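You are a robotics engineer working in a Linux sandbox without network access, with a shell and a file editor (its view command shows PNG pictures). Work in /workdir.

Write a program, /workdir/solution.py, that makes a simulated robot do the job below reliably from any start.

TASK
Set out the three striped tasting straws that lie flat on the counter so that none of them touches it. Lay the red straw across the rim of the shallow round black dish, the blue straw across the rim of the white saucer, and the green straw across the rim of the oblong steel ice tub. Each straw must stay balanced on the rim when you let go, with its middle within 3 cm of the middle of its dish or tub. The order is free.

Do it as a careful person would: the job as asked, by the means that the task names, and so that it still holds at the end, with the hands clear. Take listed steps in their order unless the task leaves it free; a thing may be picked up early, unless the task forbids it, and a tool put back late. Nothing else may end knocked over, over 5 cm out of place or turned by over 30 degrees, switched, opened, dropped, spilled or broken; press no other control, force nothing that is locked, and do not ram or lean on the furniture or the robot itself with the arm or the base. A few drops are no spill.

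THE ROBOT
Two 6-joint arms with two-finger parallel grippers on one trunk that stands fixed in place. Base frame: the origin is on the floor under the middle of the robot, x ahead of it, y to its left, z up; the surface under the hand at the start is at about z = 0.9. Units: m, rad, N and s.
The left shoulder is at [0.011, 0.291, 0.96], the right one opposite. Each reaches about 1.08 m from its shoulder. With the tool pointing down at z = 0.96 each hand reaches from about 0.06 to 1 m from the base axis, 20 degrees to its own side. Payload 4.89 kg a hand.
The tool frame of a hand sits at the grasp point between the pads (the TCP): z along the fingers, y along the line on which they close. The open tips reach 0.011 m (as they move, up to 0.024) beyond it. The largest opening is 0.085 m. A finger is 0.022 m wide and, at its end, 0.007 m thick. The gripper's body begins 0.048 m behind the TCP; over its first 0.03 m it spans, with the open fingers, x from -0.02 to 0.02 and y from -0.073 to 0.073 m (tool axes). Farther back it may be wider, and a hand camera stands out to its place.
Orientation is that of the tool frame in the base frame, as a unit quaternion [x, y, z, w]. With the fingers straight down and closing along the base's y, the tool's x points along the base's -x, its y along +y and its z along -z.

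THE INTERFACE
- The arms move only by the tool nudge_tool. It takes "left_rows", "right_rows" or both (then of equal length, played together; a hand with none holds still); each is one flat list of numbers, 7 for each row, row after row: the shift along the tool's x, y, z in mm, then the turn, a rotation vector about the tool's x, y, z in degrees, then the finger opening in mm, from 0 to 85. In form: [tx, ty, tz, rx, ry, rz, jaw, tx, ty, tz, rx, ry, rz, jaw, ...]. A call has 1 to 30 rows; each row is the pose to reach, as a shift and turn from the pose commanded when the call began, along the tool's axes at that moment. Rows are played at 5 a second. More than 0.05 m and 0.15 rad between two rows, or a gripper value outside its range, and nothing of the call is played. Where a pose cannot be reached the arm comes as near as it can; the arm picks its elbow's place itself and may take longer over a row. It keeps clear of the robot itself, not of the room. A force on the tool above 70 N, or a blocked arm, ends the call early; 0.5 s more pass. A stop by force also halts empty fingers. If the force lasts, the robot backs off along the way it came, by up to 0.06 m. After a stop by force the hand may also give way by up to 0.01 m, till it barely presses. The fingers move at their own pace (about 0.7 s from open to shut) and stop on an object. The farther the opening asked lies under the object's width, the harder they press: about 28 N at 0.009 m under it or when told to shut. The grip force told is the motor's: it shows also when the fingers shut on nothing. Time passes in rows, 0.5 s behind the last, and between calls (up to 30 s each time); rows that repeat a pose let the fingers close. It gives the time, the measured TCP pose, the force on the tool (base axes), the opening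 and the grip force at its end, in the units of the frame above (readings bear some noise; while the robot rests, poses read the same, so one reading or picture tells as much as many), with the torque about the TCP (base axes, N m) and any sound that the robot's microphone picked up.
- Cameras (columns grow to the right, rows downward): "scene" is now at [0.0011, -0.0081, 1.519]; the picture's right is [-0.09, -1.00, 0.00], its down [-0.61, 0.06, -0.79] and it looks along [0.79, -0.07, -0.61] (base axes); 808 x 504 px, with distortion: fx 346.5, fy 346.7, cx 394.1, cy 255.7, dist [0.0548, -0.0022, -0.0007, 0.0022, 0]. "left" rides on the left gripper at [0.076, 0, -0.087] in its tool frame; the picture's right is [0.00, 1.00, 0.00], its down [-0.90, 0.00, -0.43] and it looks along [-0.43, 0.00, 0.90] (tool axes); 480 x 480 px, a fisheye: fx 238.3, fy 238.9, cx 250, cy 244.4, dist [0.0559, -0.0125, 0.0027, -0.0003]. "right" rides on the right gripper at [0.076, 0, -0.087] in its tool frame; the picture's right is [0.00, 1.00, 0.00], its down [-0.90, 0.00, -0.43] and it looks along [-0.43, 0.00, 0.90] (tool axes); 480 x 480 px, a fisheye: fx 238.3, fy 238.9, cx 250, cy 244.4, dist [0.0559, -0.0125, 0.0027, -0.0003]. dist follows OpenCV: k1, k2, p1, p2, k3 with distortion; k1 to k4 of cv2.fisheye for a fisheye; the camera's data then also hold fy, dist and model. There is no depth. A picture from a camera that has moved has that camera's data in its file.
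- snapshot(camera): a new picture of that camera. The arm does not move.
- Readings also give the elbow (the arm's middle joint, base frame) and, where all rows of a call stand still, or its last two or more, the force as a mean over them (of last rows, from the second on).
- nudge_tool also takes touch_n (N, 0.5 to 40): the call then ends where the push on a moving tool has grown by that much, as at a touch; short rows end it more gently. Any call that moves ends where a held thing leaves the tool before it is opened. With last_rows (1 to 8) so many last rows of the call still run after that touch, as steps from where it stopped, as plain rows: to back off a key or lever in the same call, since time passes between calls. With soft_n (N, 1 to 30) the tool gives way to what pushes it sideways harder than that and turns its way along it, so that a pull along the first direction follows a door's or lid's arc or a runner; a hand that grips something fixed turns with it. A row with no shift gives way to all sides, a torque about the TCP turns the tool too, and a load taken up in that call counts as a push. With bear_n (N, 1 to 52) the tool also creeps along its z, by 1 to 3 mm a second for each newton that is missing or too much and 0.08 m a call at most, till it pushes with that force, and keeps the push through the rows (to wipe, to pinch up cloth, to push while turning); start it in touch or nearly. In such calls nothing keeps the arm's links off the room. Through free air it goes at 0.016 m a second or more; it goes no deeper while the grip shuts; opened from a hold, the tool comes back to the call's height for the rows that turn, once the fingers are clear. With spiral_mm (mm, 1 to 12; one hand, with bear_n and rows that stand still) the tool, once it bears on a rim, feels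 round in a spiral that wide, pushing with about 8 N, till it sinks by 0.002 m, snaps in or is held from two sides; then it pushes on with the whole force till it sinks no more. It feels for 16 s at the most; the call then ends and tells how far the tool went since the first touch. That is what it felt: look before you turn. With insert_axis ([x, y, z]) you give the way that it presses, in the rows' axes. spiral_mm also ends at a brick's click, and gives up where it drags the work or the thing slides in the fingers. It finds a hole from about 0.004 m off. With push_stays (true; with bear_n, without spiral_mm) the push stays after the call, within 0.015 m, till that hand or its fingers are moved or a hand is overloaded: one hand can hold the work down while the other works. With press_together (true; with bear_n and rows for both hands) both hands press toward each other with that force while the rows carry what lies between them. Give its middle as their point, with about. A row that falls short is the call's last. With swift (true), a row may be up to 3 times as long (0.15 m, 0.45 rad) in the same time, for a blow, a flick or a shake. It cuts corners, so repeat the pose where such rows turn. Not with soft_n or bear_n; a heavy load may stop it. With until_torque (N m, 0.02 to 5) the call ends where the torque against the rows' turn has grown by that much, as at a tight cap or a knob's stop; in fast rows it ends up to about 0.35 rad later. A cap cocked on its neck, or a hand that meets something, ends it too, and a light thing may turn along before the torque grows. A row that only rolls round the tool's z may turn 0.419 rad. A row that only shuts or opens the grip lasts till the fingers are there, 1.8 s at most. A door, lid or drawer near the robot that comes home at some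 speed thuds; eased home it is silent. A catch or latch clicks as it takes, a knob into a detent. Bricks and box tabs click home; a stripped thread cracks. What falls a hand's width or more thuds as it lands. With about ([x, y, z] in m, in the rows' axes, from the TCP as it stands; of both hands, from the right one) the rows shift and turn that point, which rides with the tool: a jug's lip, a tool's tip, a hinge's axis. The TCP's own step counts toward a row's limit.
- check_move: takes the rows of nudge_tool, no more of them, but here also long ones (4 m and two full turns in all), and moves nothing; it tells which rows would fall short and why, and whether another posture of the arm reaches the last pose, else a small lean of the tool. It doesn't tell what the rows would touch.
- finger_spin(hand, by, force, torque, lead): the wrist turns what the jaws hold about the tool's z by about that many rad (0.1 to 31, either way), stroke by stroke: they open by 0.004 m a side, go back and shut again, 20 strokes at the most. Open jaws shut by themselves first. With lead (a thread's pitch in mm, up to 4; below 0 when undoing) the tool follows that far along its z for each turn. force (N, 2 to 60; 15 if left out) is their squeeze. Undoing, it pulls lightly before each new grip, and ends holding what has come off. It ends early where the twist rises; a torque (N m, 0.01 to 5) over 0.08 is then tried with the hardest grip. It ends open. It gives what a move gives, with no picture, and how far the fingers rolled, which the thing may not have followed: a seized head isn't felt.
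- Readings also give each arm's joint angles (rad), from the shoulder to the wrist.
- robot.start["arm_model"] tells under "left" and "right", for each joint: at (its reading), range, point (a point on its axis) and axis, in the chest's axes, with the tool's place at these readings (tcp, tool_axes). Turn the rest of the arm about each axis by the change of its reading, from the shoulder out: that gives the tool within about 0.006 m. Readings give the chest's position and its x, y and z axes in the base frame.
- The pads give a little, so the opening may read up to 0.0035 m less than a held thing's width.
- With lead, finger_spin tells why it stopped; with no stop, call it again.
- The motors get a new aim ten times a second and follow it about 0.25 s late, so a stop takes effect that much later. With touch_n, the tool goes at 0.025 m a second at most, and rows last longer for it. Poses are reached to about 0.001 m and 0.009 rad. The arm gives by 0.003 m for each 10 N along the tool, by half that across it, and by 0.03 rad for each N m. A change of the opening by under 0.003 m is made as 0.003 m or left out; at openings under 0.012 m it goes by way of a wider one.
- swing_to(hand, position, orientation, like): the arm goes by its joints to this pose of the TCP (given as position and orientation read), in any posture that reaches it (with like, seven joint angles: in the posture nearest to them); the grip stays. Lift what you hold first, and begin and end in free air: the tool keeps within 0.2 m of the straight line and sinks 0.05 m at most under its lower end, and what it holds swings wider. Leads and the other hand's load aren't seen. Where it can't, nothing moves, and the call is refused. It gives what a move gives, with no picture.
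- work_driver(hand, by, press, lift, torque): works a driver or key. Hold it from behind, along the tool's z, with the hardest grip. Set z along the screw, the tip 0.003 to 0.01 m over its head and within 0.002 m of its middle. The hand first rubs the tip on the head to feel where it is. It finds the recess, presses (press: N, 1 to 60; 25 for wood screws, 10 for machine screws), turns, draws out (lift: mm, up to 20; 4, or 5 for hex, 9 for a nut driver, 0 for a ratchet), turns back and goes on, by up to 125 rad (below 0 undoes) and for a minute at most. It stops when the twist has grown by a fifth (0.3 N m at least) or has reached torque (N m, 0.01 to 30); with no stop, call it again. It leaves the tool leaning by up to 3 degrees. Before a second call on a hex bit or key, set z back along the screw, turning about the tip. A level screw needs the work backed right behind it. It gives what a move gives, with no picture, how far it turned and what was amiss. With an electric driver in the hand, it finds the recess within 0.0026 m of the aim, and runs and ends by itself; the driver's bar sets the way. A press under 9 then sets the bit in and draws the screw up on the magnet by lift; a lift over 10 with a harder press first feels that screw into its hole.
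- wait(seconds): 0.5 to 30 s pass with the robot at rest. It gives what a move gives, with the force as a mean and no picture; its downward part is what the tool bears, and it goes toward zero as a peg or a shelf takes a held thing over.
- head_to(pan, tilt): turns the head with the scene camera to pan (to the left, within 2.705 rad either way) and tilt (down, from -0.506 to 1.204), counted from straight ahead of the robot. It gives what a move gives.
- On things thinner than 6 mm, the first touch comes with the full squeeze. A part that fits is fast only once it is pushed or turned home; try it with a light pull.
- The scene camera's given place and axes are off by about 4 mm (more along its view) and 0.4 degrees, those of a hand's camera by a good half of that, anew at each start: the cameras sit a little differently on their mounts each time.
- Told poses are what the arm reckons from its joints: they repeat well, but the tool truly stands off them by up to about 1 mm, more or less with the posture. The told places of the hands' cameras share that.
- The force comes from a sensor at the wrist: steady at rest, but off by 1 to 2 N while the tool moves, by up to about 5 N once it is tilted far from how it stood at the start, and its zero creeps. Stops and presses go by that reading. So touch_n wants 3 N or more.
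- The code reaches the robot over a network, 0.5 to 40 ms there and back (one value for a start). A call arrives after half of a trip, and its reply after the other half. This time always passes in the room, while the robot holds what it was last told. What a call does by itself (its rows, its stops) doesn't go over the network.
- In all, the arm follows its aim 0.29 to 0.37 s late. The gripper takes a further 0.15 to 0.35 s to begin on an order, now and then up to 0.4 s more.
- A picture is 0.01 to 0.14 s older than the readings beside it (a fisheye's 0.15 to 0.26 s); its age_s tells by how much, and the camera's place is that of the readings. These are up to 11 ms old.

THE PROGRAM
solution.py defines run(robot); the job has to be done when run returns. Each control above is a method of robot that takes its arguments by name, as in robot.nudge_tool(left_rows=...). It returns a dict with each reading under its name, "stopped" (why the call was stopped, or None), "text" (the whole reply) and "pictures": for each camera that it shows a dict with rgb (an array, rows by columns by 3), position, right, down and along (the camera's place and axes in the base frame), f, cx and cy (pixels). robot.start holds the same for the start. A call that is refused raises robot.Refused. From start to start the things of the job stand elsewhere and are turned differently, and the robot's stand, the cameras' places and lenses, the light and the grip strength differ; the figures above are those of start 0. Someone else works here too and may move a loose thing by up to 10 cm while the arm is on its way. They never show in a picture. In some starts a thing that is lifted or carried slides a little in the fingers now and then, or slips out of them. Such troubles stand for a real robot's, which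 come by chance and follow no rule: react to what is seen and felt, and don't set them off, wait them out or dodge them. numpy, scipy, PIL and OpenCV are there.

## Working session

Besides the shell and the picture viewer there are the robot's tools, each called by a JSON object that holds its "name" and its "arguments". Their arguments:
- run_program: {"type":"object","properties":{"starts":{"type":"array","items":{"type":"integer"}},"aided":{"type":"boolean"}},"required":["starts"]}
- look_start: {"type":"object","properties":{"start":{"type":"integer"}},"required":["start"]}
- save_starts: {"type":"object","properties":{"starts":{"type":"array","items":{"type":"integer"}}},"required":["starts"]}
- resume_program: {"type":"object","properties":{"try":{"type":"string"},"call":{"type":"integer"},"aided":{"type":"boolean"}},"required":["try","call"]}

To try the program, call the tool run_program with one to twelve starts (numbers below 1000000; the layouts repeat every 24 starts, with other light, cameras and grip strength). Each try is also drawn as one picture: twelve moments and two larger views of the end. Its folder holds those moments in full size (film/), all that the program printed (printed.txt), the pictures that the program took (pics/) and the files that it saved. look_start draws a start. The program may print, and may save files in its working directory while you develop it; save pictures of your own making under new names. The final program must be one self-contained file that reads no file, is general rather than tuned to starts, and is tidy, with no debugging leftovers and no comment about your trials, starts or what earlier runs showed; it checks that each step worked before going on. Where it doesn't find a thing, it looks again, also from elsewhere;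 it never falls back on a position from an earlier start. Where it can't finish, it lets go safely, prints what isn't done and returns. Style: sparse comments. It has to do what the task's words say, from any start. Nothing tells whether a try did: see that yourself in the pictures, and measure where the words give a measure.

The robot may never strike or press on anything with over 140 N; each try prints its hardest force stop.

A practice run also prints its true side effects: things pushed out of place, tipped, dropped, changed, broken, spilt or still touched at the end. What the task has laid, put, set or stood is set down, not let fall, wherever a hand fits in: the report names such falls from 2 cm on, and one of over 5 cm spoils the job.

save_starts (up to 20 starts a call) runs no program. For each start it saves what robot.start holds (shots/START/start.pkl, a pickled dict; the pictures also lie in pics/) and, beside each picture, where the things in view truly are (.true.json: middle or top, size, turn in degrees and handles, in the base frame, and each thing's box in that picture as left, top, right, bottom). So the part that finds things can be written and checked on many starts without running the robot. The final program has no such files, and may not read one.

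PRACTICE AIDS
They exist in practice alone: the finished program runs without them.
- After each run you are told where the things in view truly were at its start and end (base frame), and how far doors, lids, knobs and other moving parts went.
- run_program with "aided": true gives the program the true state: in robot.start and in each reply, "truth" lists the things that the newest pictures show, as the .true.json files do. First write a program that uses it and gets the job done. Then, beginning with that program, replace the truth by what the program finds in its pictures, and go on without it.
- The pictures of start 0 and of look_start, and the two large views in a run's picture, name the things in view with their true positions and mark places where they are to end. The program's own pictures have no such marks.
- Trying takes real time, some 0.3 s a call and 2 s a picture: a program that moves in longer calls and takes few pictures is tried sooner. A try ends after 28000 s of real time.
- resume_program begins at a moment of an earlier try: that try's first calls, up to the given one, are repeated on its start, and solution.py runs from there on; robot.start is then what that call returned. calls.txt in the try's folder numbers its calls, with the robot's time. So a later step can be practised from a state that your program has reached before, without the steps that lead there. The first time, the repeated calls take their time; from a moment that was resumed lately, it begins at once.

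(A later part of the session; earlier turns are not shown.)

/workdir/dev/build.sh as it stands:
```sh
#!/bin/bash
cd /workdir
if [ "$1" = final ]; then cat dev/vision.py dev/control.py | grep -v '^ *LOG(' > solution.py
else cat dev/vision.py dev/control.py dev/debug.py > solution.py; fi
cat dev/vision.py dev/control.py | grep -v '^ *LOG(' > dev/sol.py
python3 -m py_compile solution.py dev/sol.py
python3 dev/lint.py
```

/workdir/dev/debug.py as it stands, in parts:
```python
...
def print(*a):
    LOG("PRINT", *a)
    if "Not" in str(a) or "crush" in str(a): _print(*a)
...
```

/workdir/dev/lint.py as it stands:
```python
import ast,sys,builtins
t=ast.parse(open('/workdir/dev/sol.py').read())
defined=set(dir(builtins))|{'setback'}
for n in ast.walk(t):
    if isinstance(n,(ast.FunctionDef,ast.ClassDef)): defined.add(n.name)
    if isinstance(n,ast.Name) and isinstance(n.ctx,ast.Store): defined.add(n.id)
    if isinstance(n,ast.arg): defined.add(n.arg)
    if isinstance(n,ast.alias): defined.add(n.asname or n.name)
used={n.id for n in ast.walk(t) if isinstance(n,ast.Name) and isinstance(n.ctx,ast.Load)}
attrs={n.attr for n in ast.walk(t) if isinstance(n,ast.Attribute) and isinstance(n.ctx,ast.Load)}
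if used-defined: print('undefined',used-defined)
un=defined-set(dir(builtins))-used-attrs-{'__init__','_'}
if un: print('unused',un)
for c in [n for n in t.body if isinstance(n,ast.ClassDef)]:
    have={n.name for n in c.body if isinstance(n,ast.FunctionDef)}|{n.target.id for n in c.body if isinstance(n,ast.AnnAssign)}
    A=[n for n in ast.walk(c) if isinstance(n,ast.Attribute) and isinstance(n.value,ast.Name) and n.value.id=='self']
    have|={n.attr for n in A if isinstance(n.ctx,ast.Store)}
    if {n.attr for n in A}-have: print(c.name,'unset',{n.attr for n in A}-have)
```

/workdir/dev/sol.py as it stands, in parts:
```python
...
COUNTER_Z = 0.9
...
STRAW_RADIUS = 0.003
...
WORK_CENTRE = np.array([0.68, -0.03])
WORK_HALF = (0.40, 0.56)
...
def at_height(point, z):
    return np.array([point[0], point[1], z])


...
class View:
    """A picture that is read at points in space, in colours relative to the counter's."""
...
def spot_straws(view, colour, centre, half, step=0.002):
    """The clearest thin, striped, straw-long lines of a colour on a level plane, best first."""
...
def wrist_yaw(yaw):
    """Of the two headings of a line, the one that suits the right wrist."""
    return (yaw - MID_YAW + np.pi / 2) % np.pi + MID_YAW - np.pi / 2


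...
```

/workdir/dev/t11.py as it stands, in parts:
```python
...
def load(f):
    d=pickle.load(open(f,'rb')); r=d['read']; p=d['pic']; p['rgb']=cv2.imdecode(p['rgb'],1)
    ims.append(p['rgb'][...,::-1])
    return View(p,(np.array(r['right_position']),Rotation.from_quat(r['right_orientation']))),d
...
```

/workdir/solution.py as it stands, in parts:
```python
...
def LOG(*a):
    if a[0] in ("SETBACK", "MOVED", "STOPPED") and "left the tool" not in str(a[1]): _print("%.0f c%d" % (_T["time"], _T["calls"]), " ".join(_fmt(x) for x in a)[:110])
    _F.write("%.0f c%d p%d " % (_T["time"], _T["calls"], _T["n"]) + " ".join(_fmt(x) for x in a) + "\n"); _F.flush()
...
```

{"name": "run_program", "arguments": {"starts": [11,13,6], "aided": true}}

```text
start 11: the program ran to its end; ended at 481 s after 365 calls; force stops 0; side effects: paper straw was let fall 4 cm into its place; picture: runs/036_start11/film.png
truly, at the start (base frame, m): paper straw middle [0.484, -0.117, 0.903], turned -90.0 degrees; rimming dish middle [0.831, 0.069, 0.913], turned -163.0 degrees; paper straw middle [0.512, -0.132, 0.903], turned -90.0 degrees; saucer middle [0.757, -0.261, 0.91], turned 134.0 degrees; paper straw middle [0.592, -0.268, 0.903], turned -90.0 degrees; ice tub middle [0.523, 0.143, 0.925], turned 153.0 degrees; sponge middle [0.61, -0.45, 0.916]; ice cube middle [0.475, 0.145, 0.917], turned 141.0 degrees; ice cube middle [0.514, 0.125, 0.917], turned 156.0 degrees; ice cube middle [0.493, 0.181, 0.917], turned 139.0 degrees; ice cube middle [0.532, 0.161, 0.917], turned 163.0 degrees; ice cube middle [0.553, 0.105, 0.917], turned 161.0 degrees; ice cube middle [0.571, 0.141, 0.917], turned 153.0 degrees; kitchen scale tare button middle [0.764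, -0.565, 0.919], slid to -0.0 (shut 0.0, open 0.002); coaster middle [0.6, -0.63, 0.909], turned -70.0 degrees; coaster middle [0.6, -0.63, 0.903], turned -90.0 degrees
truly, at the end (base frame, m): paper straw middle [0.832, 0.067, 0.929], turned -110.0 degrees; rimming dish middle [0.831, 0.069, 0.913], turned -163.0 degrees; paper straw middle [0.707, -0.25, 0.923], turned -110.0 degrees; saucer middle [0.707, -0.249, 0.91], turned 134.0 degrees; paper straw middle [0.525, 0.147, 0.953], turned -110.0 degrees; ice tub middle [0.523, 0.143, 0.925], turned 153.0 degrees; sponge middle [0.61, -0.45, 0.916]; coaster middle [0.6, -0.63, 0.909], turned -70.0 degrees; stemless glass middle [0.566, 0.82, 0.959], turned -43.0 degrees; coaster middle [0.6, -0.63, 0.903], turned -90.0 degrees; stemless glass middle [0.638, 0.737, 0.959], turned -168.0 degrees; stemless glass middle [0.642, 0.652, 0.959], turned 67.0 degrees; stemless glass middle [0.64, 0.56, 0.959], turned -58.0 degrees; stemless glass middle [0.65, 0.832, 0.959], turned 4.0 degrees; highball glass middle [0.61, -0.77, 0.983], turned 161.0 degrees; kitchen scale tare button middle [0.764, -0.565, 0.919], slid to -0.0 (shut 0.0, open 0.002)
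truly, parts that move: kitchen scale tare button slides from 0 (shut) to 2 (open) mm: -0 at the start, -0 to -0 on the way, -0 at the end; top counter drawer slides from 0 (shut) to 400 (open) mm: 0 at the start, 0 to 0 on the way, 0 at the end
91 c56 SETBACK test drop red
242 c182 MOVED saucer (0.7570 -0.2610 0.9100) 134.0000 (0.7070 -0.2490 0.9100) 134.0000 (0.7567 -0.2604 0.9692)
247 c188 SETBACK test drop blue
408 c292 SETBACK test drop green

start 13: the program ran to its end; ended at 415 s after 325 calls; force stops 0; side effects: none; picture: runs/036_start13/film.png
truly, at the start (base frame, m): paper straw middle [0.504, -0.057, 0.903], turned -90.0 degrees; rimming dish middle [0.777, -0.008, 0.913], turned -22.0 degrees; paper straw middle [0.626, -0.036, 0.903], turned -90.0 degrees; saucer middle [0.682, -0.288, 0.91], turned -179.0 degrees; paper straw middle [0.525, -0.246, 0.903], turned -90.0 degrees; ice tub middle [0.576, 0.179, 0.925], turned 7.0 degrees; sponge middle [0.61, -0.5, 0.916]; ice cube middle [0.535, 0.154, 0.917], turned 7.0 degrees; ice cube middle [0.53, 0.194, 0.917], turned 15.0 degrees; ice cube middle [0.578, 0.159, 0.917], turned 17.0 degrees; ice cube middle [0.574, 0.199, 0.917], turned 10.0 degrees; ice cube middle [0.622, 0.164, 0.917], turned -7.0 degrees; ice cube middle [0.617, 0.204, 0.917], turned -6.0 degrees; kitchen scale tare button middle [0.764, -0.615, 0.919], slid to -0.0 (shut 0.0, open 0.002); sugar sachet middle [0.72, 0.165, 0.939]; sweetener sachet middle [0.728, 0.165, 0.94]
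truly, at the end (base frame, m): paper straw middle [0.779, -0.01, 0.929], turned -110.0 degrees; rimming dish middle [0.777, -0.008, 0.913], turned -22.0 degrees; paper straw middle [0.685, -0.288, 0.923], turned -110.0 degrees; saucer middle [0.682, -0.288, 0.91], turned -179.0 degrees; paper straw middle [0.577, 0.175, 0.953], turned -110.0 degrees; ice tub middle [0.576, 0.179, 0.925], turned 7.0 degrees; sponge middle [0.61, -0.5, 0.916]; stemless glass middle [0.566, 0.77, 0.959], turned -43.0 degrees; stemless glass middle [0.638, 0.687, 0.959], turned -168.0 degrees; coaster middle [0.6, -0.68, 0.909], turned -70.0 degrees; coaster middle [0.6, -0.68, 0.903], turned -90.0 degrees; stemless glass middle [0.643, 0.601, 0.959], turned 67.0 degrees; stemless glass middle [0.65, 0.782, 0.959], turned 4.0 degrees; stemless glass middle [0.64, 0.51, 0.959], turned -58.0 degrees; wine glass middle [0.666, 0.866, 1.015], turned 145.0 degrees; stemless glass middle [0.722, 0.693, 0.959], turned -121.0 degrees
truly, parts that move: kitchen scale tare button slides from 0 (shut) to 2 (open) mm: -0 at the start, -0 to -0 on the way, -0 at the end; top counter drawer slides from 0 (shut) to 400 (open) mm: 0 at the start, 0 to 0 on the way, 0 at the end
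60 c33 SETBACK test drop red
174 c117 SETBACK test drop blue
270 c186 SETBACK test drop green
314 c231 SETBACK the tub is not where it was seen

start 6: the program ran to its end; ended at 304 s after 270 calls; force stops 0; side effects: paper straw was let fall 4 cm into its place; picture: runs/036_start6/film.png
truly, at the start (base frame, m): paper straw middle [0.498, -0.128, 0.903], turned -90.0 degrees; rimming dish middle [0.851, -0.009, 0.913], turned -88.0 degrees; paper straw middle [0.577, -0.131, 0.903], turned -90.0 degrees; saucer middle [0.808, -0.319, 0.91], turned -69.0 degrees; paper straw middle [0.631, -0.118, 0.903], turned -90.0 degrees; ice tub middle [0.58, 0.108, 0.925], turned 71.0 degrees; sponge middle [0.61, -0.5, 0.916]; ice cube middle [0.561, 0.114, 0.917], turned 75.0 degrees; ice cube middle [0.547, 0.073, 0.917], turned 80.0 degrees; ice cube middle [0.575, 0.156, 0.917], turned 59.0 degrees; ice cube middle [0.599, 0.102, 0.917], turned 82.0 degrees; ice cube middle [0.585, 0.06, 0.917], turned 72.0 degrees; kitchen scale tare button middle [0.764, -0.615, 0.919], slid to -0.0 (shut 0.0, open 0.002); ice cube middle [0.613, 0.143, 0.917], turned 58.0 degrees; coaster middle [0.6, -0.68, 0.909], turned -70.0 degrees; coaster middle [0.6, -0.68, 0.903], turned -90.0 degrees
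truly, at the end (base frame, m): paper straw middle [0.854, -0.01, 0.929], turned -110.0 degrees; rimming dish middle [0.851, -0.009, 0.913], turned -88.0 degrees; paper straw middle [0.813, -0.318, 0.923], turned -110.0 degrees; saucer middle [0.808, -0.319, 0.91], turned -69.0 degrees; paper straw middle [0.58, 0.107, 0.953], turned -50.0 degrees; ice tub middle [0.58, 0.108, 0.925], turned 72.0 degrees; sponge middle [0.61, -0.5, 0.916]; stemless glass middle [0.566, 0.77, 0.959], turned -43.0 degrees; stemless glass middle [0.638, 0.687, 0.959], turned -168.0 degrees; coaster middle [0.6, -0.68, 0.909], turned -70.0 degrees; coaster middle [0.6, -0.68, 0.903], turned -90.0 degrees; stemless glass middle [0.642, 0.602, 0.959], turned 67.0 degrees; stemless glass middle [0.65, 0.782, 0.959], turned 4.0 degrees; stemless glass middle [0.64, 0.51, 0.959], turned -58.0 degrees; wine glass middle [0.666, 0.866, 1.015], turned 145.0 degrees; stemless glass middle [0.722, 0.693, 0.959], turned -121.0 degrees
truly, parts that move: kitchen scale tare button slides from 0 (shut) to 2 (open) mm: -0 at the start, -0 to -0 on the way, -0 at the end; top counter drawer slides from 0 (shut) to 400 (open) mm: 0 at the start, 0 to 0 on the way, 0 at the end
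53 c33 SETBACK test drop red
141 c117 SETBACK test drop blue
228 c184 SETBACK test drop green
```

```bash
cd /workdir && dev/build.sh final && cmp solution.py dev/final_v4.py && grep -c "LOG" solution.py; wc -l solution.py; awk 'length > 120' solution.py | wc -l
```

```text
0
868 solution.py
0
```

{"name": "run_program", "arguments": {"starts": [32004,33013,33998,35007,36016,37001,38010,39019,40004,41013,42022,43007]}}

```text
start 32004: the program ran to its end; ended at 235 s after 375 calls; force stops 0; side effects: none; picture: runs/037_start32004/film.png
truly, at the start (base frame, m): paper straw middle [0.547, -0.08, 0.903], turned -90.0 degrees; rimming dish middle [0.921, -0.182, 0.913], turned -99.0 degrees; paper straw middle [0.51, -0.126, 0.903], turned -90.0 degrees; saucer middle [0.716, -0.301, 0.91], turned 159.0 degrees; paper straw middle [0.721, -0.024, 0.903], turned -90.0 degrees; ice tub middle [0.555, 0.104, 0.925], turned -146.0 degrees; ice cube middle [0.544, 0.121, 0.917], turned -136.0 degrees; ice cube middle [0.58, 0.145, 0.917], turned -146.0 degrees; ice cube middle [0.507, 0.096, 0.917], turned -160.0 degrees; ice cube middle [0.566, 0.087, 0.917], turned -143.0 degrees; ice cube middle [0.603, 0.112, 0.917], turned -138.0 degrees; ice cube middle [0.53, 0.063, 0.917], turned -158.0 degrees; sponge middle [0.61, -0.5, 0.916]; sugar sachet middle [0.72, 0.165, 0.939]; sweetener sachet middle [0.728, 0.165, 0.94]; sugar sachet middle [0.719, 0.212, 0.936]
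truly, at the end (base frame, m): paper straw middle [0.924, -0.184, 0.929], turned -90.0 degrees; rimming dish middle [0.921, -0.182, 0.913], turned -99.0 degrees; paper straw middle [0.719, -0.304, 0.923], turned -90.0 degrees; saucer middle [0.716, -0.301, 0.91], turned 159.0 degrees; paper straw middle [0.721, -0.024, 0.903], turned -90.0 degrees; ice tub middle [0.555, 0.104, 0.925], turned -146.0 degrees; sponge middle [0.61, -0.5, 0.916]; stemless glass middle [0.566, 0.77, 0.959], turned -43.0 degrees; stemless glass middle [0.638, 0.687, 0.959], turned -168.0 degrees; coaster middle [0.6, -0.68, 0.909], turned -70.0 degrees; coaster middle [0.6, -0.68, 0.903], turned -90.0 degrees; stemless glass middle [0.642, 0.602, 0.959], turned 67.0 degrees; stemless glass middle [0.65, 0.782, 0.959], turned 4.0 degrees; stemless glass middle [0.64, 0.51, 0.959], turned -58.0 degrees; wine glass middle [0.666, 0.866, 1.015], turned 145.0 degrees; stemless glass middle [0.722, 0.693, 0.959], turned -121.0 degrees
truly, parts that move: kitchen scale tare button slides from 0 (shut) to 2 (open) mm: -0 at the start, -0 to -0 on the way, -0 at the end; top counter drawer slides from 0 (shut) to 400 (open) mm: 0 at the start, 0 to 0 on the way, 0 at the end
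Setback with the green straw: the right hand did not get there (out of reach).
Setback with the green straw: the right hand did not get there (out of reach).
Setback with the green straw: the right hand did not get there (out of reach).
Setback with the green straw: the right hand did not get there (out of reach).
Setback with the green straw: the right hand did not get there (out of reach).
Setback with the green straw: the right hand did not get there (out of reach).
Setback with the green straw: the right hand did not get there (out of reach).
Setback with the green straw: the right hand did not get there (out of reach).
Setback with the green straw: the right hand did not get there (out of reach).
Setback with the green straw: the right hand did not get there (out of reach).
Setback with the green straw: the right hand did not get there (out of reach).
Setback with the green straw: the right hand did not get there (out of reach).
Setback with the green straw: the right hand did not get there (out of reach).
Not done: the green straw is not laid across the tub.

start 33013: the program ran to its end; ended at 196 s after 152 calls; force stops 0; side effects: none; picture: runs/037_start33013/film.png
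truly, at the start (base frame, m): paper straw middle [0.504, -0.057, 0.903], turned -90.0 degrees; rimming dish middle [0.777, -0.008, 0.913], turned -22.0 degrees; paper straw middle [0.626, -0.036, 0.903], turned -90.0 degrees; saucer middle [0.682, -0.288, 0.91], turned -179.0 degrees; paper straw middle [0.525, -0.246, 0.903], turned -90.0 degrees; ice tub middle [0.576, 0.179, 0.925], turned 7.0 degrees; ice cube middle [0.53, 0.194, 0.917], turned 15.0 degrees; ice cube middle [0.535, 0.154, 0.917], turned 7.0 degrees; ice cube middle [0.574, 0.199, 0.917], turned 10.0 degrees; ice cube middle [0.578, 0.159, 0.917], turned 17.0 degrees; ice cube middle [0.617, 0.204, 0.917], turned -6.0 degrees; ice cube middle [0.622, 0.164, 0.917], turned -7.0 degrees; sugar sachet middle [0.72, 0.165, 0.939]; sugar sachet middle [0.719, 0.212, 0.936]; sweetener sachet middle [0.728, 0.165, 0.94]; sugar sachet middle [0.727, 0.212, 0.936]
truly, at the end (base frame, m): paper straw middle [0.78, -0.01, 0.929], turned -90.0 degrees; rimming dish middle [0.777, -0.008, 0.913], turned -22.0 degrees; paper straw middle [0.682, -0.29, 0.923], turned -90.0 degrees; saucer middle [0.682, -0.288, 0.91], turned -179.0 degrees; paper straw middle [0.576, 0.175, 0.953], turned -90.0 degrees; ice tub middle [0.576, 0.179, 0.925], turned 7.0 degrees; sponge middle [0.61, -0.5, 0.916]; stemless glass middle [0.566, 0.77, 0.959], turned -43.0 degrees; stemless glass middle [0.638, 0.687, 0.959], turned -168.0 degrees; coaster middle [0.6, -0.68, 0.909], turned -70.0 degrees; coaster middle [0.6, -0.68, 0.903], turned -90.0 degrees; stemless glass middle [0.642, 0.602, 0.959], turned 67.0 degrees; stemless glass middle [0.65, 0.782, 0.959], turned 4.0 degrees; stemless glass middle [0.64,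 0.51, 0.959], turned -58.0 degrees; wine glass middle [0.666, 0.866, 1.015], turned 145.0 degrees; stemless glass middle [0.722, 0.693, 0.959], turned -121.0 degrees
truly, parts that move: top counter drawer slides from 0 (shut) to 400 (open) mm: 0 at the start, 0 to 0 on the way, 0 at the end; kitchen scale tare button slides from 0 (shut) to 2 (open) mm: -0 at the start, -0 to -0 on the way, -0 at the end
All three straws lie across their rims.

start 33998: the program ran to its end; ended at 292 s after 243 calls; force stops 0; side effects: none; picture: runs/037_start33998/film.png
truly, at the start (base frame, m): paper straw middle [0.492, 0.082, 0.903], turned -90.0 degrees; rimming dish middle [0.854, 0.116, 0.913], turned 165.0 degrees; paper straw middle [0.553, 0.031, 0.903], turned -90.0 degrees; saucer middle [0.768, -0.152, 0.91], turned -109.0 degrees; paper straw middle [0.638, -0.214, 0.903], turned -90.0 degrees; ice tub middle [0.591, 0.229, 0.925], turned -174.0 degrees; ice cube middle [0.545, 0.244, 0.917], turned 172.0 degrees; ice cube middle [0.589, 0.249, 0.917], turned -164.0 degrees; ice cube middle [0.549, 0.205, 0.917], turned 173.0 degrees; ice cube middle [0.593, 0.209, 0.917], turned -171.0 degrees; ice cube middle [0.633, 0.253, 0.917], turned -174.0 degrees; ice cube middle [0.637, 0.213, 0.917], turned -166.0 degrees; sugar sachet middle [0.72, 0.265, 0.939]; sweetener sachet middle [0.728, 0.265, 0.94]; sugar sachet middle [0.719, 0.312, 0.936]; sugar sachet middle [0.728, 0.312, 0.936]
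truly, at the end (base frame, m): paper straw middle [0.853, 0.112, 0.929], turned -85.0 degrees; rimming dish middle [0.854, 0.116, 0.913], turned 165.0 degrees; paper straw middle [0.772, -0.154, 0.923], turned -90.0 degrees; saucer middle [0.768, -0.152, 0.91], turned -109.0 degrees; paper straw middle [0.59, 0.227, 0.953], turned -90.0 degrees; ice tub middle [0.591, 0.229, 0.925], turned -174.0 degrees; sponge middle [0.61, -0.4, 0.916]; coaster middle [0.6, -0.58, 0.909], turned -70.0 degrees; coaster middle [0.6, -0.58, 0.903], turned -90.0 degrees; stemless glass middle [0.566, 0.87, 0.959], turned -43.0 degrees; stemless glass middle [0.643, 0.701, 0.959], turned 67.0 degrees; highball glass middle [0.61, -0.72, 0.983], turned 161.0 degrees; stemless glass middle [0.64, 0.61, 0.959], turned -58.0 degrees; stemless glass middle [0.638, 0.787, 0.959], turned -168.0 degrees; stemless glass middle [0.645, 0.523, 0.959], turned 177.0 degrees; kitchen scale tare button middle [0.764, -0.515, 0.919], slid to -0.0 (shut 0.0, open 0.002)
truly, parts that move: kitchen scale tare button slides from 0 (shut) to 2 (open) mm: -0 at the start, -0 to -0 on the way, -0 at the end; top counter drawer slides from 0 (shut) to 400 (open) mm: 0 at the start, 0 to 0 on the way, 0 at the end
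All three straws lie across their rims.

start 35007: the program ran to its end; ended at 254 s after 204 calls; force stops 0; side effects: none; picture: runs/037_start35007/film.png
truly, at the start (base frame, m): paper straw middle [0.633, 0.009, 0.903], turned -90.0 degrees; rimming dish middle [0.831, 0.038, 0.913], turned -176.0 degrees; paper straw middle [0.687, -0.139, 0.903], turned -90.0 degrees; saucer middle [0.862, -0.182, 0.91], turned 28.0 degrees; paper straw middle [0.663, -0.219, 0.903], turned -90.0 degrees; ice tub middle [0.588, 0.198, 0.925], turned -4.0 degrees; ice cube middle [0.63, 0.175, 0.917], turned -18.0 degrees; ice cube middle [0.587, 0.178, 0.917], turned 6.0 degrees; ice cube middle [0.633, 0.215, 0.917], turned -16.0 degrees; ice cube middle [0.589, 0.218, 0.917], turned -1.0 degrees; ice cube middle [0.543, 0.181, 0.917], turned -4.0 degrees; ice cube middle [0.546, 0.221, 0.917], turned 4.0 degrees; sugar sachet middle [0.77, 0.215, 0.939]; sweetener sachet middle [0.778, 0.215, 0.94]; sugar sachet middle [0.769, 0.262, 0.936]; sugar sachet middle [0.778, 0.262, 0.936]
truly, at the end (base frame, m): paper straw middle [0.835, 0.035, 0.929], turned -90.0 degrees; rimming dish middle [0.831, 0.038, 0.913], turned -176.0 degrees; paper straw middle [0.817, -0.222, 0.923], turned -90.0 degrees; saucer middle [0.815, -0.219, 0.91], turned 29.0 degrees; paper straw middle [0.59, 0.197, 0.953], turned -90.0 degrees; ice tub middle [0.588, 0.198, 0.925], turned -4.0 degrees; sponge middle [0.66, -0.45, 0.916]; coaster middle [0.65, -0.63, 0.909], turned -70.0 degrees; coaster middle [0.65, -0.63, 0.903], turned -90.0 degrees; stemless glass middle [0.616, 0.82, 0.959], turned -43.0 degrees; stemless glass middle [0.688, 0.737, 0.959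], turned -168.0 degrees; stemless glass middle [0.693, 0.651, 0.959], turned 67.0 degrees; stemless glass middle [0.69, 0.56, 0.959], turned -58.0 degrees; highball glass middle [0.66, -0.77, 0.983], turned 161.0 degrees; stemless glass middle [0.7, 0.831, 0.959], turned 4.0 degrees
truly, parts that move: top counter drawer slides from 0 (shut) to 400 (open) mm: 0 at the start, 0 to 0 on the way, 0 at the end; kitchen scale tare button slides from 0 (shut) to 2 (open) mm: -0 at the start, -0 to -0 on the way, -0 at the end
All three straws lie across their rims.

start 36016: the program ran to its end; ended at 192 s after 213 calls; force stops 0; side effects: none; picture: runs/037_start36016/film.png
truly, at the start (base frame, m): paper straw middle [0.554, -0.063, 0.903], turned -90.0 degrees; rimming dish middle [0.818, 0.079, 0.913], turned -15.0 degrees; paper straw middle [0.483, -0.114, 0.903], turned -90.0 degrees; saucer middle [0.901, -0.152, 0.91], turned -8.0 degrees; paper straw middle [0.66, 0.068, 0.903], turned -90.0 degrees; ice tub middle [0.496, 0.274, 0.925], turned 94.0 degrees; ice cube middle [0.519, 0.232, 0.917], turned 94.0 degrees; ice cube middle [0.516, 0.275, 0.917], turned 105.0 degrees; ice cube middle [0.479, 0.229, 0.917], turned 102.0 degrees; ice cube middle [0.476, 0.273, 0.917], turned 97.0 degrees; ice cube middle [0.513, 0.319, 0.917], turned 80.0 degrees; sugar sachet middle [0.72, 0.265, 0.939]; sweetener sachet middle [0.728, 0.265, 0.94]; ice cube middle [0.473, 0.316, 0.917], turned 82.0 degrees; sugar sachet middle [0.719, 0.312, 0.936]; sugar sachet middle [0.727, 0.312, 0.936]
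truly, at the end (base frame, m): paper straw middle [0.821, 0.078, 0.929], turned -90.0 degrees; rimming dish middle [0.818, 0.079, 0.913], turned -15.0 degrees; paper straw middle [0.9, -0.153, 0.923], turned -90.0 degrees; saucer middle [0.901, -0.152, 0.91], turned -8.0 degrees; paper straw middle [0.496, 0.273, 0.953], turned -90.0 degrees; ice tub middle [0.496, 0.274, 0.925], turned 94.0 degrees; sponge middle [0.61, -0.4, 0.916]; coaster middle [0.6, -0.58, 0.909], turned -70.0 degrees; coaster middle [0.6, -0.58, 0.903], turned -90.0 degrees; stemless glass middle [0.642, 0.702, 0.959], turned 67.0 degrees; stemless glass middle [0.64, 0.61, 0.959], turned -58.0 degrees; highball glass middle [0.61, -0.72, 0.983], turned 161.0 degrees; stemless glass middle [0.638, 0.787, 0.959], turned -168.0 degrees; stemless glass middle [0.645, 0.524, 0.959], turned 177.0 degrees; kitchen scale tare button middle [0.764, -0.515, 0.919], slid to -0.0 (shut 0.0, open 0.002); stemless glass middle [0.726, 0.704, 0.959], turned 114.0 degrees
truly, parts that move: kitchen scale tare button slides from 0 (shut) to 2 (open) mm: -0 at the start, -0 to -0 on the way, -0 at the end; top counter drawer slides from 0 (shut) to 400 (open) mm: 0 at the start, 0 to 0 on the way, 0 at the end
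All three straws lie across their rims.

start 37001: the program ran to its end; ended at 192 s after 180 calls; force stops 0; side effects: none; picture: runs/037_start37001/film.png
truly, at the start (base frame, m): paper straw middle [0.52, -0.06, 0.903], turned -90.0 degrees; rimming dish middle [0.833, 0.05, 0.913], turned -97.0 degrees; paper straw middle [0.484, -0.035, 0.903], turned -90.0 degrees; saucer middle [0.85, -0.243, 0.91], turned 163.0 degrees; paper straw middle [0.588, -0.023, 0.903], turned -90.0 degrees; ice tub middle [0.542, 0.235, 0.925], turned 156.0 degrees; ice cube middle [0.494, 0.235, 0.917], turned 144.0 degrees; ice cube middle [0.51, 0.271, 0.917], turned 142.0 degrees; ice cube middle [0.534, 0.217, 0.917], turned 159.0 degrees; ice cube middle [0.55, 0.253, 0.917], turned 166.0 degrees; ice cube middle [0.574, 0.199, 0.917], turned 164.0 degrees; ice cube middle [0.59, 0.235, 0.917], turned 156.0 degrees; sponge middle [0.61, -0.45, 0.916]; sugar sachet middle [0.72, 0.215, 0.939]; sugar sachet middle [0.719, 0.262, 0.936]; stemless glass middle [0.705, 0.392, 0.959], turned 52.0 degrees
truly, at the end (base frame, m): paper straw middle [0.835, 0.049, 0.929], turned -90.0 degrees; rimming dish middle [0.833, 0.05, 0.913], turned -97.0 degrees; paper straw middle [0.849, -0.245, 0.923], turned -90.0 degrees; saucer middle [0.85, -0.243, 0.91], turned 163.0 degrees; paper straw middle [0.54, 0.234, 0.953], turned -90.0 degrees; ice tub middle [0.542, 0.235, 0.925], turned 156.0 degrees; sponge middle [0.61, -0.45, 0.916]; coaster middle [0.6, -0.63, 0.909], turned -70.0 degrees; stemless glass middle [0.566, 0.82, 0.959], turned -43.0 degrees; coaster middle [0.6, -0.63, 0.903], turned -90.0 degrees; stemless glass middle [0.638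, 0.737, 0.959], turned -168.0 degrees; stemless glass middle [0.643, 0.651, 0.959], turned 67.0 degrees; stemless glass middle [0.64, 0.56, 0.959], turned -58.0 degrees; stemless glass middle [0.65, 0.832, 0.959], turned 4.0 degrees; highball glass middle [0.61, -0.77, 0.983], turned 161.0 degrees; kitchen scale tare button middle [0.764, -0.565, 0.919], slid to -0.0 (shut 0.0, open 0.002)
truly, parts that move: kitchen scale tare button slides from 0 (shut) to 2 (open) mm: -0 at the start, -0 to -0 on the way, -0 at the end; top counter drawer slides from 0 (shut) to 400 (open) mm: 0 at the start, 0 to 0 on the way, 0 at the end
All three straws lie across their rims.

start 38010: the program ran to its end; ended at 242 s after 178 calls; force stops 0; side effects: none; picture: runs/037_start38010/film.png
truly, at the start (base frame, m): paper straw middle [0.462, -0.006, 0.903], turned -90.0 degrees; rimming dish middle [0.705, 0.006, 0.913], turned -83.0 degrees; paper straw middle [0.529, 0.023, 0.903], turned -90.0 degrees; saucer middle [0.601, -0.236, 0.91], turned 16.0 degrees; paper straw middle [0.437, -0.161, 0.903], turned -90.0 degrees; ice tub middle [0.469, 0.247, 0.925], turned -90.0 degrees; ice cube middle [0.489, 0.203, 0.917], turned -103.0 degrees; ice cube middle [0.489, 0.247, 0.917], turned -87.0 degrees; ice cube middle [0.449, 0.203, 0.917], turned -104.0 degrees; ice cube middle [0.449, 0.247, 0.917], turned -80.0 degrees; ice cube middle [0.489, 0.291, 0.917], turned -82.0 degrees; sugar sachet middle [0.67, 0.215, 0.939]; sweetener sachet middle [0.678, 0.215, 0.94]; ice cube middle [0.449, 0.291, 0.917], turned -90.0 degrees; sugar sachet middle [0.669, 0.262, 0.936]; sponge middle [0.56, -0.45, 0.916]
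truly, at the end (base frame, m): paper straw middle [0.708, 0.006, 0.929], turned -90.0 degrees; rimming dish middle [0.705, 0.006, 0.913], turned -83.0 degrees; paper straw middle [0.699, -0.21, 0.923], turned -85.0 degrees; saucer middle [0.697, -0.207, 0.91], turned 21.0 degrees; paper straw middle [0.47, 0.247, 0.953], turned -90.0 degrees; ice tub middle [0.469, 0.247, 0.925], turned -90.0 degrees; sponge middle [0.56, -0.45, 0.916]; stemless glass middle [0.516, 0.82, 0.959], turned -43.0 degrees; coaster middle [0.55, -0.63, 0.909], turned -70.0 degrees; coaster middle [0.55, -0.63, 0.903], turned -90.0 degrees; stemless glass middle [0.593, 0.651, 0.959], turned 67.0 degrees; stemless glass middle [0.588, 0.737, 0.959], turned -168.0 degrees; stemless glass middle [0.59, 0.56, 0.959], turned -58.0 degrees; stemless glass middle [0.6, 0.832, 0.959], turned 4.0 degrees; kitchen scale tare button middle [0.714, -0.565, 0.919], slid to -0.0 (shut 0.0, open 0.002); highball glass middle [0.56, -0.77, 0.983], turned 161.0 degrees
truly, parts that move: kitchen scale tare button slides from 0 (shut) to 2 (open) mm: -0 at the start, -0 to -0 on the way, -0 at the end; top counter drawer slides from 0 (shut) to 400 (open) mm: 0 at the start, 0 to 0 on the way, 0 at the end
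All three straws lie across their rims.

start 39019: the program ran to its end; ended at 198 s after 179 calls; force stops 0; side effects: none; picture: runs/037_start39019/film.png
truly, at the start (base frame, m): paper straw middle [0.517, -0.167, 0.903], turned -90.0 degrees; rimming dish middle [0.809, 0.003, 0.913], turned 145.0 degrees; paper straw middle [0.487, -0.088, 0.903], turned -90.0 degrees; saucer middle [0.679, -0.25, 0.91], turned 48.0 degrees; paper straw middle [0.555, 0.059, 0.903], turned -90.0 degrees; ice tub middle [0.491, 0.258, 0.925], turned 131.0 degrees; ice cube middle [0.505, 0.212, 0.917], turned 139.0 degrees; ice cube middle [0.535, 0.238, 0.917], turned 131.0 degrees; ice cube middle [0.476, 0.245, 0.917], turned 134.0 degrees; ice cube middle [0.506, 0.271, 0.917], turned 142.0 degrees; sugar sachet middle [0.67, 0.215, 0.939]; sweetener sachet middle [0.678, 0.215, 0.94]; ice cube middle [0.447, 0.278, 0.917], turned 119.0 degrees; sugar sachet middle [0.669, 0.262, 0.936]; ice cube middle [0.477, 0.304, 0.917], turned 117.0 degrees; sponge middle [0.56, -0.45, 0.916]
truly, at the end (base frame, m): paper straw middle [0.811, 0.001, 0.929], turned -90.0 degrees; rimming dish middle [0.809, 0.003, 0.913], turned 145.0 degrees; paper straw middle [0.682, -0.25, 0.923], turned -90.0 degrees; saucer middle [0.679, -0.25, 0.91], turned 48.0 degrees; paper straw middle [0.495, 0.258, 0.953], turned -105.0 degrees; ice tub middle [0.491, 0.258, 0.925], turned 131.0 degrees; sponge middle [0.56, -0.45, 0.916]; stemless glass middle [0.516, 0.82, 0.959], turned -43.0 degrees; coaster middle [0.55, -0.63, 0.909], turned -70.0 degrees; coaster middle [0.55, -0.63, 0.903], turned -90.0 degrees; stemless glass middle [0.592, 0.652, 0.959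], turned 67.0 degrees; stemless glass middle [0.588, 0.737, 0.959], turned -168.0 degrees; stemless glass middle [0.59, 0.56, 0.959], turned -58.0 degrees; stemless glass middle [0.6, 0.832, 0.959], turned 4.0 degrees; kitchen scale tare button middle [0.714, -0.565, 0.919], slid to -0.0 (shut 0.0, open 0.002); highball glass middle [0.56, -0.77, 0.983], turned 161.0 degrees
truly, parts that move: kitchen scale tare button slides from 0 (shut) to 2 (open) mm: -0 at the start, -0 to -0 on the way, -0 at the end; top counter drawer slides from 0 (shut) to 400 (open) mm: 0 at the start, 0 to 0 on the way, 0 at the end
All three straws lie across their rims.

start 40004: the program ran to its end; ended at 268 s after 213 calls; force stops 0; side effects: none; picture: runs/037_start40004/film.png
truly, at the start (base frame, m): paper straw middle [0.557, -0.116, 0.903], turned -90.0 degrees; rimming dish middle [0.857, 0.004, 0.913], turned -107.0 degrees; paper straw middle [0.623, -0.268, 0.903], turned -90.0 degrees; saucer middle [0.778, -0.263, 0.91], turned 113.0 degrees; paper straw middle [0.484, -0.234, 0.903], turned -90.0 degrees; ice tub middle [0.54, 0.236, 0.925], turned -80.0 degrees; ice cube middle [0.528, 0.189, 0.917], turned -94.0 degrees; ice cube middle [0.568, 0.196, 0.917], turned -92.0 degrees; ice cube middle [0.52, 0.232, 0.917], turned -69.0 degrees; ice cube middle [0.56, 0.24, 0.917], turned -76.0 degrees; sponge middle [0.61, -0.45, 0.916]; ice cube middle [0.512, 0.276, 0.917], turned -80.0 degrees; ice cube middle [0.552, 0.283, 0.917], turned -72.0 degrees; sugar sachet middle [0.72, 0.215, 0.939]; sweetener sachet middle [0.728, 0.215, 0.94]; sugar sachet middle [0.719, 0.262, 0.936]
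truly, at the end (base frame, m): paper straw middle [0.859, 0.003, 0.929], turned -90.0 degrees; rimming dish middle [0.857, 0.004, 0.913], turned -107.0 degrees; paper straw middle [0.777, -0.266, 0.923], turned -90.0 degrees; saucer middle [0.778, -0.263, 0.91], turned 113.0 degrees; paper straw middle [0.542, 0.236, 0.953], turned -90.0 degrees; ice tub middle [0.54, 0.236, 0.925], turned -80.0 degrees; sponge middle [0.61, -0.45, 0.916]; coaster middle [0.6, -0.63, 0.909], turned -70.0 degrees; stemless glass middle [0.566, 0.82, 0.959], turned -43.0 degrees; coaster middle [0.6, -0.63, 0.903], turned -90.0 degrees; stemless glass middle [0.638, 0.737, 0.959], turned -168.0 degrees; stemless glass middle [0.642, 0.652, 0.959], turned 67.0 degrees; stemless glass middle [0.64, 0.56, 0.959], turned -58.0 degrees; stemless glass middle [0.65, 0.832, 0.959], turned 4.0 degrees; highball glass middle [0.61, -0.77, 0.983], turned 161.0 degrees; stemless glass middle [0.645, 0.474, 0.959], turned 177.0 degrees
truly, parts that move: kitchen scale tare button slides from 0 (shut) to 2 (open) mm: -0 at the start, -0 to -0 on the way, -0 at the end; top counter drawer slides from 0 (shut) to 400 (open) mm: 0 at the start, 0 to 0 on the way, 0 at the end
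Setback with the green straw: the tub is not where it was seen.
All three straws lie across their rims.

start 41013: the program ran to its end; ended at 263 s after 187 calls; force stops 0; side effects: none; picture: runs/037_start41013/film.png
truly, at the start (base frame, m): paper straw middle [0.532, -0.249, 0.903], turned -90.0 degrees; rimming dish middle [0.867, -0.06, 0.913], turned -109.0 degrees; paper straw middle [0.563, -0.177, 0.903], turned -90.0 degrees; saucer middle [0.739, -0.312, 0.91], turned 100.0 degrees; paper straw middle [0.709, -0.071, 0.903], turned -90.0 degrees; ice tub middle [0.531, 0.065, 0.925], turned 174.0 degrees; ice cube middle [0.485, 0.05, 0.917], turned 162.0 degrees; ice cube middle [0.489, 0.089, 0.917], turned 160.0 degrees; ice cube middle [0.529, 0.045, 0.917], turned 177.0 degrees; ice cube middle [0.533, 0.085, 0.917], turned -176.0 degrees; ice cube middle [0.573, 0.04, 0.917], turned -178.0 degrees; ice cube middle [0.577, 0.08, 0.917], turned 174.0 degrees; sponge middle [0.56, -0.5, 0.916]; sugar sachet middle [0.67, 0.165, 0.939]; sweetener sachet middle [0.678, 0.165, 0.94]; sugar sachet middle [0.669, 0.212, 0.936]
truly, at the end (base frame, m): paper straw middle [0.867, -0.062, 0.929], turned -90.0 degrees; rimming dish middle [0.867, -0.06, 0.913], turned -109.0 degrees; paper straw middle [0.739, -0.314, 0.923], turned -90.0 degrees; saucer middle [0.739, -0.312, 0.91], turned 100.0 degrees; paper straw middle [0.533, 0.062, 0.953], turned -90.0 degrees; ice tub middle [0.531, 0.065, 0.925], turned 174.0 degrees; sponge middle [0.56, -0.5, 0.916]; stemless glass middle [0.516, 0.77, 0.959], turned -43.0 degrees; stemless glass middle [0.588, 0.687, 0.959], turned -168.0 degrees; stemless glass middle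 [0.593, 0.601, 0.959], turned 67.0 degrees; coaster middle [0.55, -0.68, 0.909], turned -70.0 degrees; stemless glass middle [0.6, 0.782, 0.959], turned 4.0 degrees; coaster middle [0.55, -0.68, 0.903], turned -90.0 degrees; stemless glass middle [0.59, 0.51, 0.959], turned -58.0 degrees; stemless glass middle [0.672, 0.693, 0.959], turned -121.0 degrees; kitchen scale tare button middle [0.714, -0.615, 0.919], slid to -0.0 (shut 0.0, open 0.002)
truly, parts that move: kitchen scale tare button slides from 0 (shut) to 2 (open) mm: -0 at the start, -0 to -0 on the way, -0 at the end; top counter drawer slides from 0 (shut) to 400 (open) mm: 0 at the start, 0 to 0 on the way, 0 at the end
All three straws lie across their rims.

start 42022: the program ran to its end; ended at 190 s after 151 calls; force stops 0; side effects: none; picture: runs/037_start42022/film.png
truly, at the start (base frame, m): paper straw middle [0.541, -0.197, 0.903], turned -90.0 degrees; rimming dish middle [0.791, 0.012, 0.913], turned -173.0 degrees; paper straw middle [0.494, -0.037, 0.903], turned -90.0 degrees; saucer middle [0.723, -0.294, 0.91], turned -138.0 degrees; paper straw middle [0.577, -0.052, 0.903], turned -90.0 degrees; ice tub middle [0.502, 0.182, 0.925], turned -92.0 degrees; ice cube middle [0.481, 0.139, 0.917], turned -105.0 degrees; ice cube middle [0.521, 0.137, 0.917], turned -104.0 degrees; ice cube middle [0.482, 0.183, 0.917], turned -81.0 degrees; ice cube middle [0.522, 0.181, 0.917], turned -88.0 degrees; ice cube middle [0.483, 0.227, 0.917], turned -91.0 degrees; ice cube middle [0.523, 0.225, 0.917], turned -83.0 degrees; sponge middle [0.61, -0.5, 0.916]; sugar sachet middle [0.72, 0.165, 0.939]; sweetener sachet middle [0.728, 0.165, 0.94]; sugar sachet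 middle [0.719, 0.212, 0.936]
truly, at the end (base frame, m): paper straw middle [0.792, 0.011, 0.929], turned -100.0 degrees; rimming dish middle [0.791, 0.012, 0.913], turned -173.0 degrees; paper straw middle [0.725, -0.295, 0.923], turned -90.0 degrees; saucer middle [0.723, -0.294, 0.91], turned -138.0 degrees; paper straw middle [0.503, 0.181, 0.953], turned -90.0 degrees; ice tub middle [0.502, 0.182, 0.925], turned -91.0 degrees; sponge middle [0.61, -0.5, 0.916]; stemless glass middle [0.566, 0.77, 0.959], turned -43.0 degrees; stemless glass middle [0.638, 0.687, 0.959], turned -168.0 degrees; coaster middle [0.6, -0.68, 0.909], turned -70.0 degrees; coaster middle [0.6, -0.68, 0.903], turned -90.0 degrees; stemless glass middle [0.642, 0.602, 0.959], turned 67.0 degrees; stemless glass middle [0.65, 0.782, 0.959], turned 4.0 degrees; stemless glass middle [0.64, 0.51, 0.959], turned -58.0 degrees; wine glass middle [0.666, 0.866, 1.015], turned 145.0 degrees; stemless glass middle [0.722, 0.693, 0.959], turned -121.0 degrees
truly, parts that move: top counter drawer slides from 0 (shut) to 400 (open) mm: 0 at the start, 0 to 0 on the way, 0 at the end; kitchen scale tare button slides from 0 (shut) to 2 (open) mm: -0 at the start, -0 to -0 on the way, -0 at the end
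All three straws lie across their rims.

start 43007: the program ran to its end; ended at 306 s after 206 calls; force stops 0; side effects: none; picture: runs/037_start43007/film.png
truly, at the start (base frame, m): paper straw middle [0.455, -0.106, 0.903], turned -90.0 degrees; rimming dish middle [0.76, 0.002, 0.913], turned -160.0 degrees; paper straw middle [0.499, -0.226, 0.903], turned -90.0 degrees; saucer middle [0.805, -0.265, 0.91], turned -129.0 degrees; paper straw middle [0.517, -0.121, 0.903], turned -90.0 degrees; ice tub middle [0.458, 0.242, 0.925], turned -101.0 degrees; sponge middle [0.56, -0.45, 0.916]; ice cube middle [0.469, 0.195, 0.917], turned -113.0 degrees; ice cube middle [0.43, 0.203, 0.917], turned -115.0 degrees; ice cube middle [0.478, 0.238, 0.917], turned -98.0 degrees; kitchen scale tare button middle [0.714, -0.565, 0.919], slid to -0.0 (shut 0.0, open 0.002); ice cube middle [0.438, 0.246, 0.917], turned -91.0 degrees; kitchen scale middle [0.8, -0.51, 0.909], turned -90.0 degrees; ice cube middle [0.486, 0.281, 0.917], turned -93.0 degrees; ice cube middle [0.447, 0.289, 0.917], turned -101.0 degrees; sugar sachet middle [0.67, 0.215, 0.939]
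truly, at the end (base frame, m): paper straw middle [0.76, 0.001, 0.929], turned -90.0 degrees; rimming dish middle [0.76, 0.002, 0.913], turned -160.0 degrees; paper straw middle [0.803, -0.263, 0.923], turned -90.0 degrees; saucer middle [0.805, -0.265, 0.91], turned -129.0 degrees; paper straw middle [0.459, 0.239, 0.953], turned -90.0 degrees; ice tub middle [0.458, 0.242, 0.925], turned -101.0 degrees; sponge middle [0.56, -0.45, 0.916]; stemless glass middle [0.516, 0.82, 0.959], turned -43.0 degrees; coaster middle [0.55, -0.63, 0.909], turned -70.0 degrees; coaster middle [0.55, -0.63, 0.903], turned -90.0 degrees; stemless glass middle [0.593, 0.651, 0.959], turned 67.0 degrees; stemless glass middle [0.588, 0.737, 0.959], turned -168.0 degrees; stemless glass middle [0.59, 0.56, 0.959], turned -58.0 degrees; stemless glass middle [0.6, 0.832, 0.959], turned 4.0 degrees; kitchen scale tare button middle [0.714, -0.565, 0.919], slid to -0.0 (shut 0.0, open 0.002); highball glass middle [0.56, -0.77, 0.983], turned 161.0 degrees
truly, parts that move: kitchen scale tare button slides from 0 (shut) to 2 (open) mm: -0 at the start, -0 to -0 on the way, -0 at the end; top counter drawer slides from 0 (shut) to 400 (open) mm: 0 at the start, 0 to 0 on the way, 0 at the end
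Setback with the green straw: the tub is not where it was seen.
All three straws lie across their rims.
```

View /workdir/runs/037_start32004/film.png

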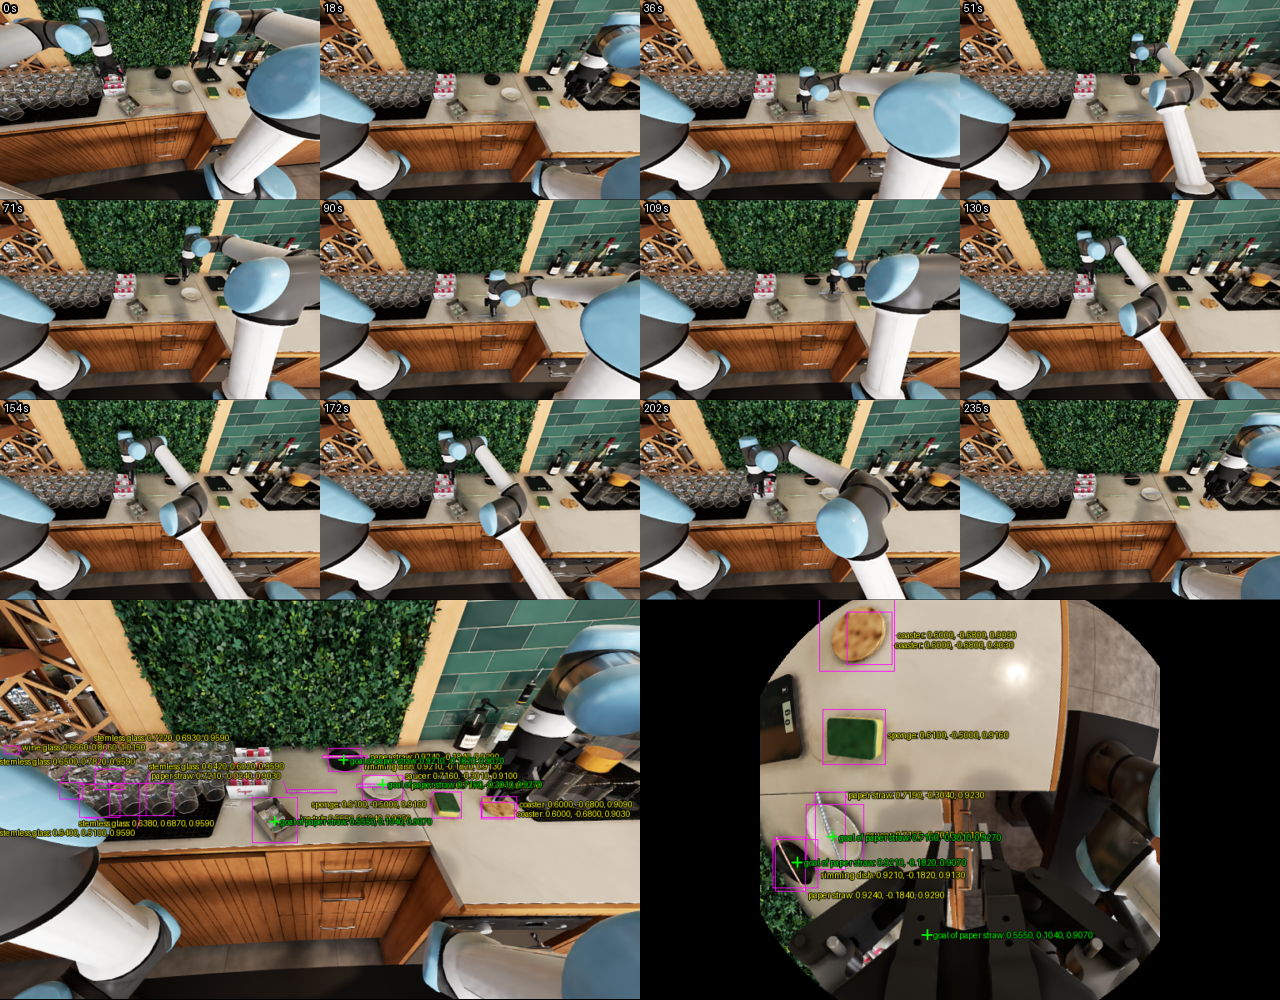

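```bash
cd /workdir/runs/037_start32004 && awk '{print $4}' calls.txt | cat -n | sed -n '95,175p' | awk '{if ($2==p) c++; else {if (p) printf "%s:%s*%d ", n, substr(p,1,5), c; p=$2; c=1; n=$1}}'; echo; ls pics | grep png | tr '\n' ' '; python3 - <<'EOF'
import json, glob
for f in sorted(glob.glob("pics/*.json"))[-16:]:
    j = json.load(open(f)); print(f[5:], [round(v, 3) for v in j["position"]], end="; ")
EOF
```

```text
95:nudge*1 96:snaps*1 97:check*1 98:nudge*1 99:snaps*1 100:check*12 112:nudge*5 117:check*1 118:nudge*1 119:snaps*1 120:check*12 132:nudge*5 137:check*1 138:nudge*1 139:snaps*1 140:check*12 152:nudge*5 157:check*1 158:nudge*1 159:snaps*1 160:check*12 
000_left.png 000_right.png 000_scene.png 006_scene.png 012_right.png 019_right.png 022_right.png 027_right.png 043_right.png 046_right.png 061_right.png 067_right.png 071_right.png 074_right.png 079_right.png 093_right.png 096_right.png 109_right.png 113_right.png 116_right.png 137_right.png 158_right.png 179_right.png 200_right.png 221_right.png 242_right.png 263_right.png 284_right.png 305_right.png 326_right.png 346_right.png 367_right.png 391_right.png 397_right.png 400_right.png 403_right.png 137_right.json [0.554, 0.103, 1.151]; 158_right.json [0.555, 0.104, 1.151]; 179_right.json [0.556, 0.104, 1.152]; 200_right.json [0.558, 0.103, 1.152]; 221_right.json [0.557, 0.103, 1.152]; 242_right.json [0.556, 0.103, 1.151]; 263_right.json [0.557, 0.104, 1.152]; 284_right.json [0.555, 0.103, 1.151]; 305_right.json [0.557, 0.103, 1.151]; 326_right.json [0.557, 0.103, 1.15]; 346_right.json [0.557, 0.104, 1.152]; 367_right.json [0.556, 0.104, 1.151]; 391_right.json [0.838, -0.213, 1.151]; 397_right.json [0.841, -0.214, 1.155]; 400_right.json [0.72, -0.301, 1.152]; 403_right.json [0.719, -0.302, 1.149]; 
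```

```bash
cd /workdir && cat > dev/t15.py <<'EOF'
import json, sys, glob, numpy as np
from PIL import Image
sys.path.insert(0, "dev")
from sol import *
np.set_printoptions(precision=3, suppress=True)
def load(f):
    p = json.load(open(f[:-4] + ".json")); p["rgb"] = np.array(Image.open(f).convert("RGB")); return p
if __name__ == "__main__":
    view = View(load("runs/037_start32004/pics/006_scene.png"))
    for s in spot_straws(view, "green", at_height(WORK_CENTRE, COUNTER_Z + STRAW_RADIUS), WORK_HALF):
        print(s.middle, round(np.degrees(s.yaw)), round(np.degrees(wrist_yaw(s.yaw))), round(s.score, 4))
EOF
python3 dev/t15.py; sed -n '100,118p' runs/037_start32004/calls.txt | cut -c1-140 | tail -9
```

```text
[1.07  0.26  0.903] 90 -90 0.0268
[ 0.716 -0.027  0.903] 94 -86 0.0149
[1.07  0.517 0.903] 66 -114 0.0102
110 120.0 s check_move
111 120.0 s check_move
112 121.8 s nudge_tool
113 122.6 s nudge_tool
114 123.4 s nudge_tool
115 124.2 s nudge_tool
116 125.5 s nudge_tool
117 125.5 s check_move
118 127.5 s nudge_tool
```

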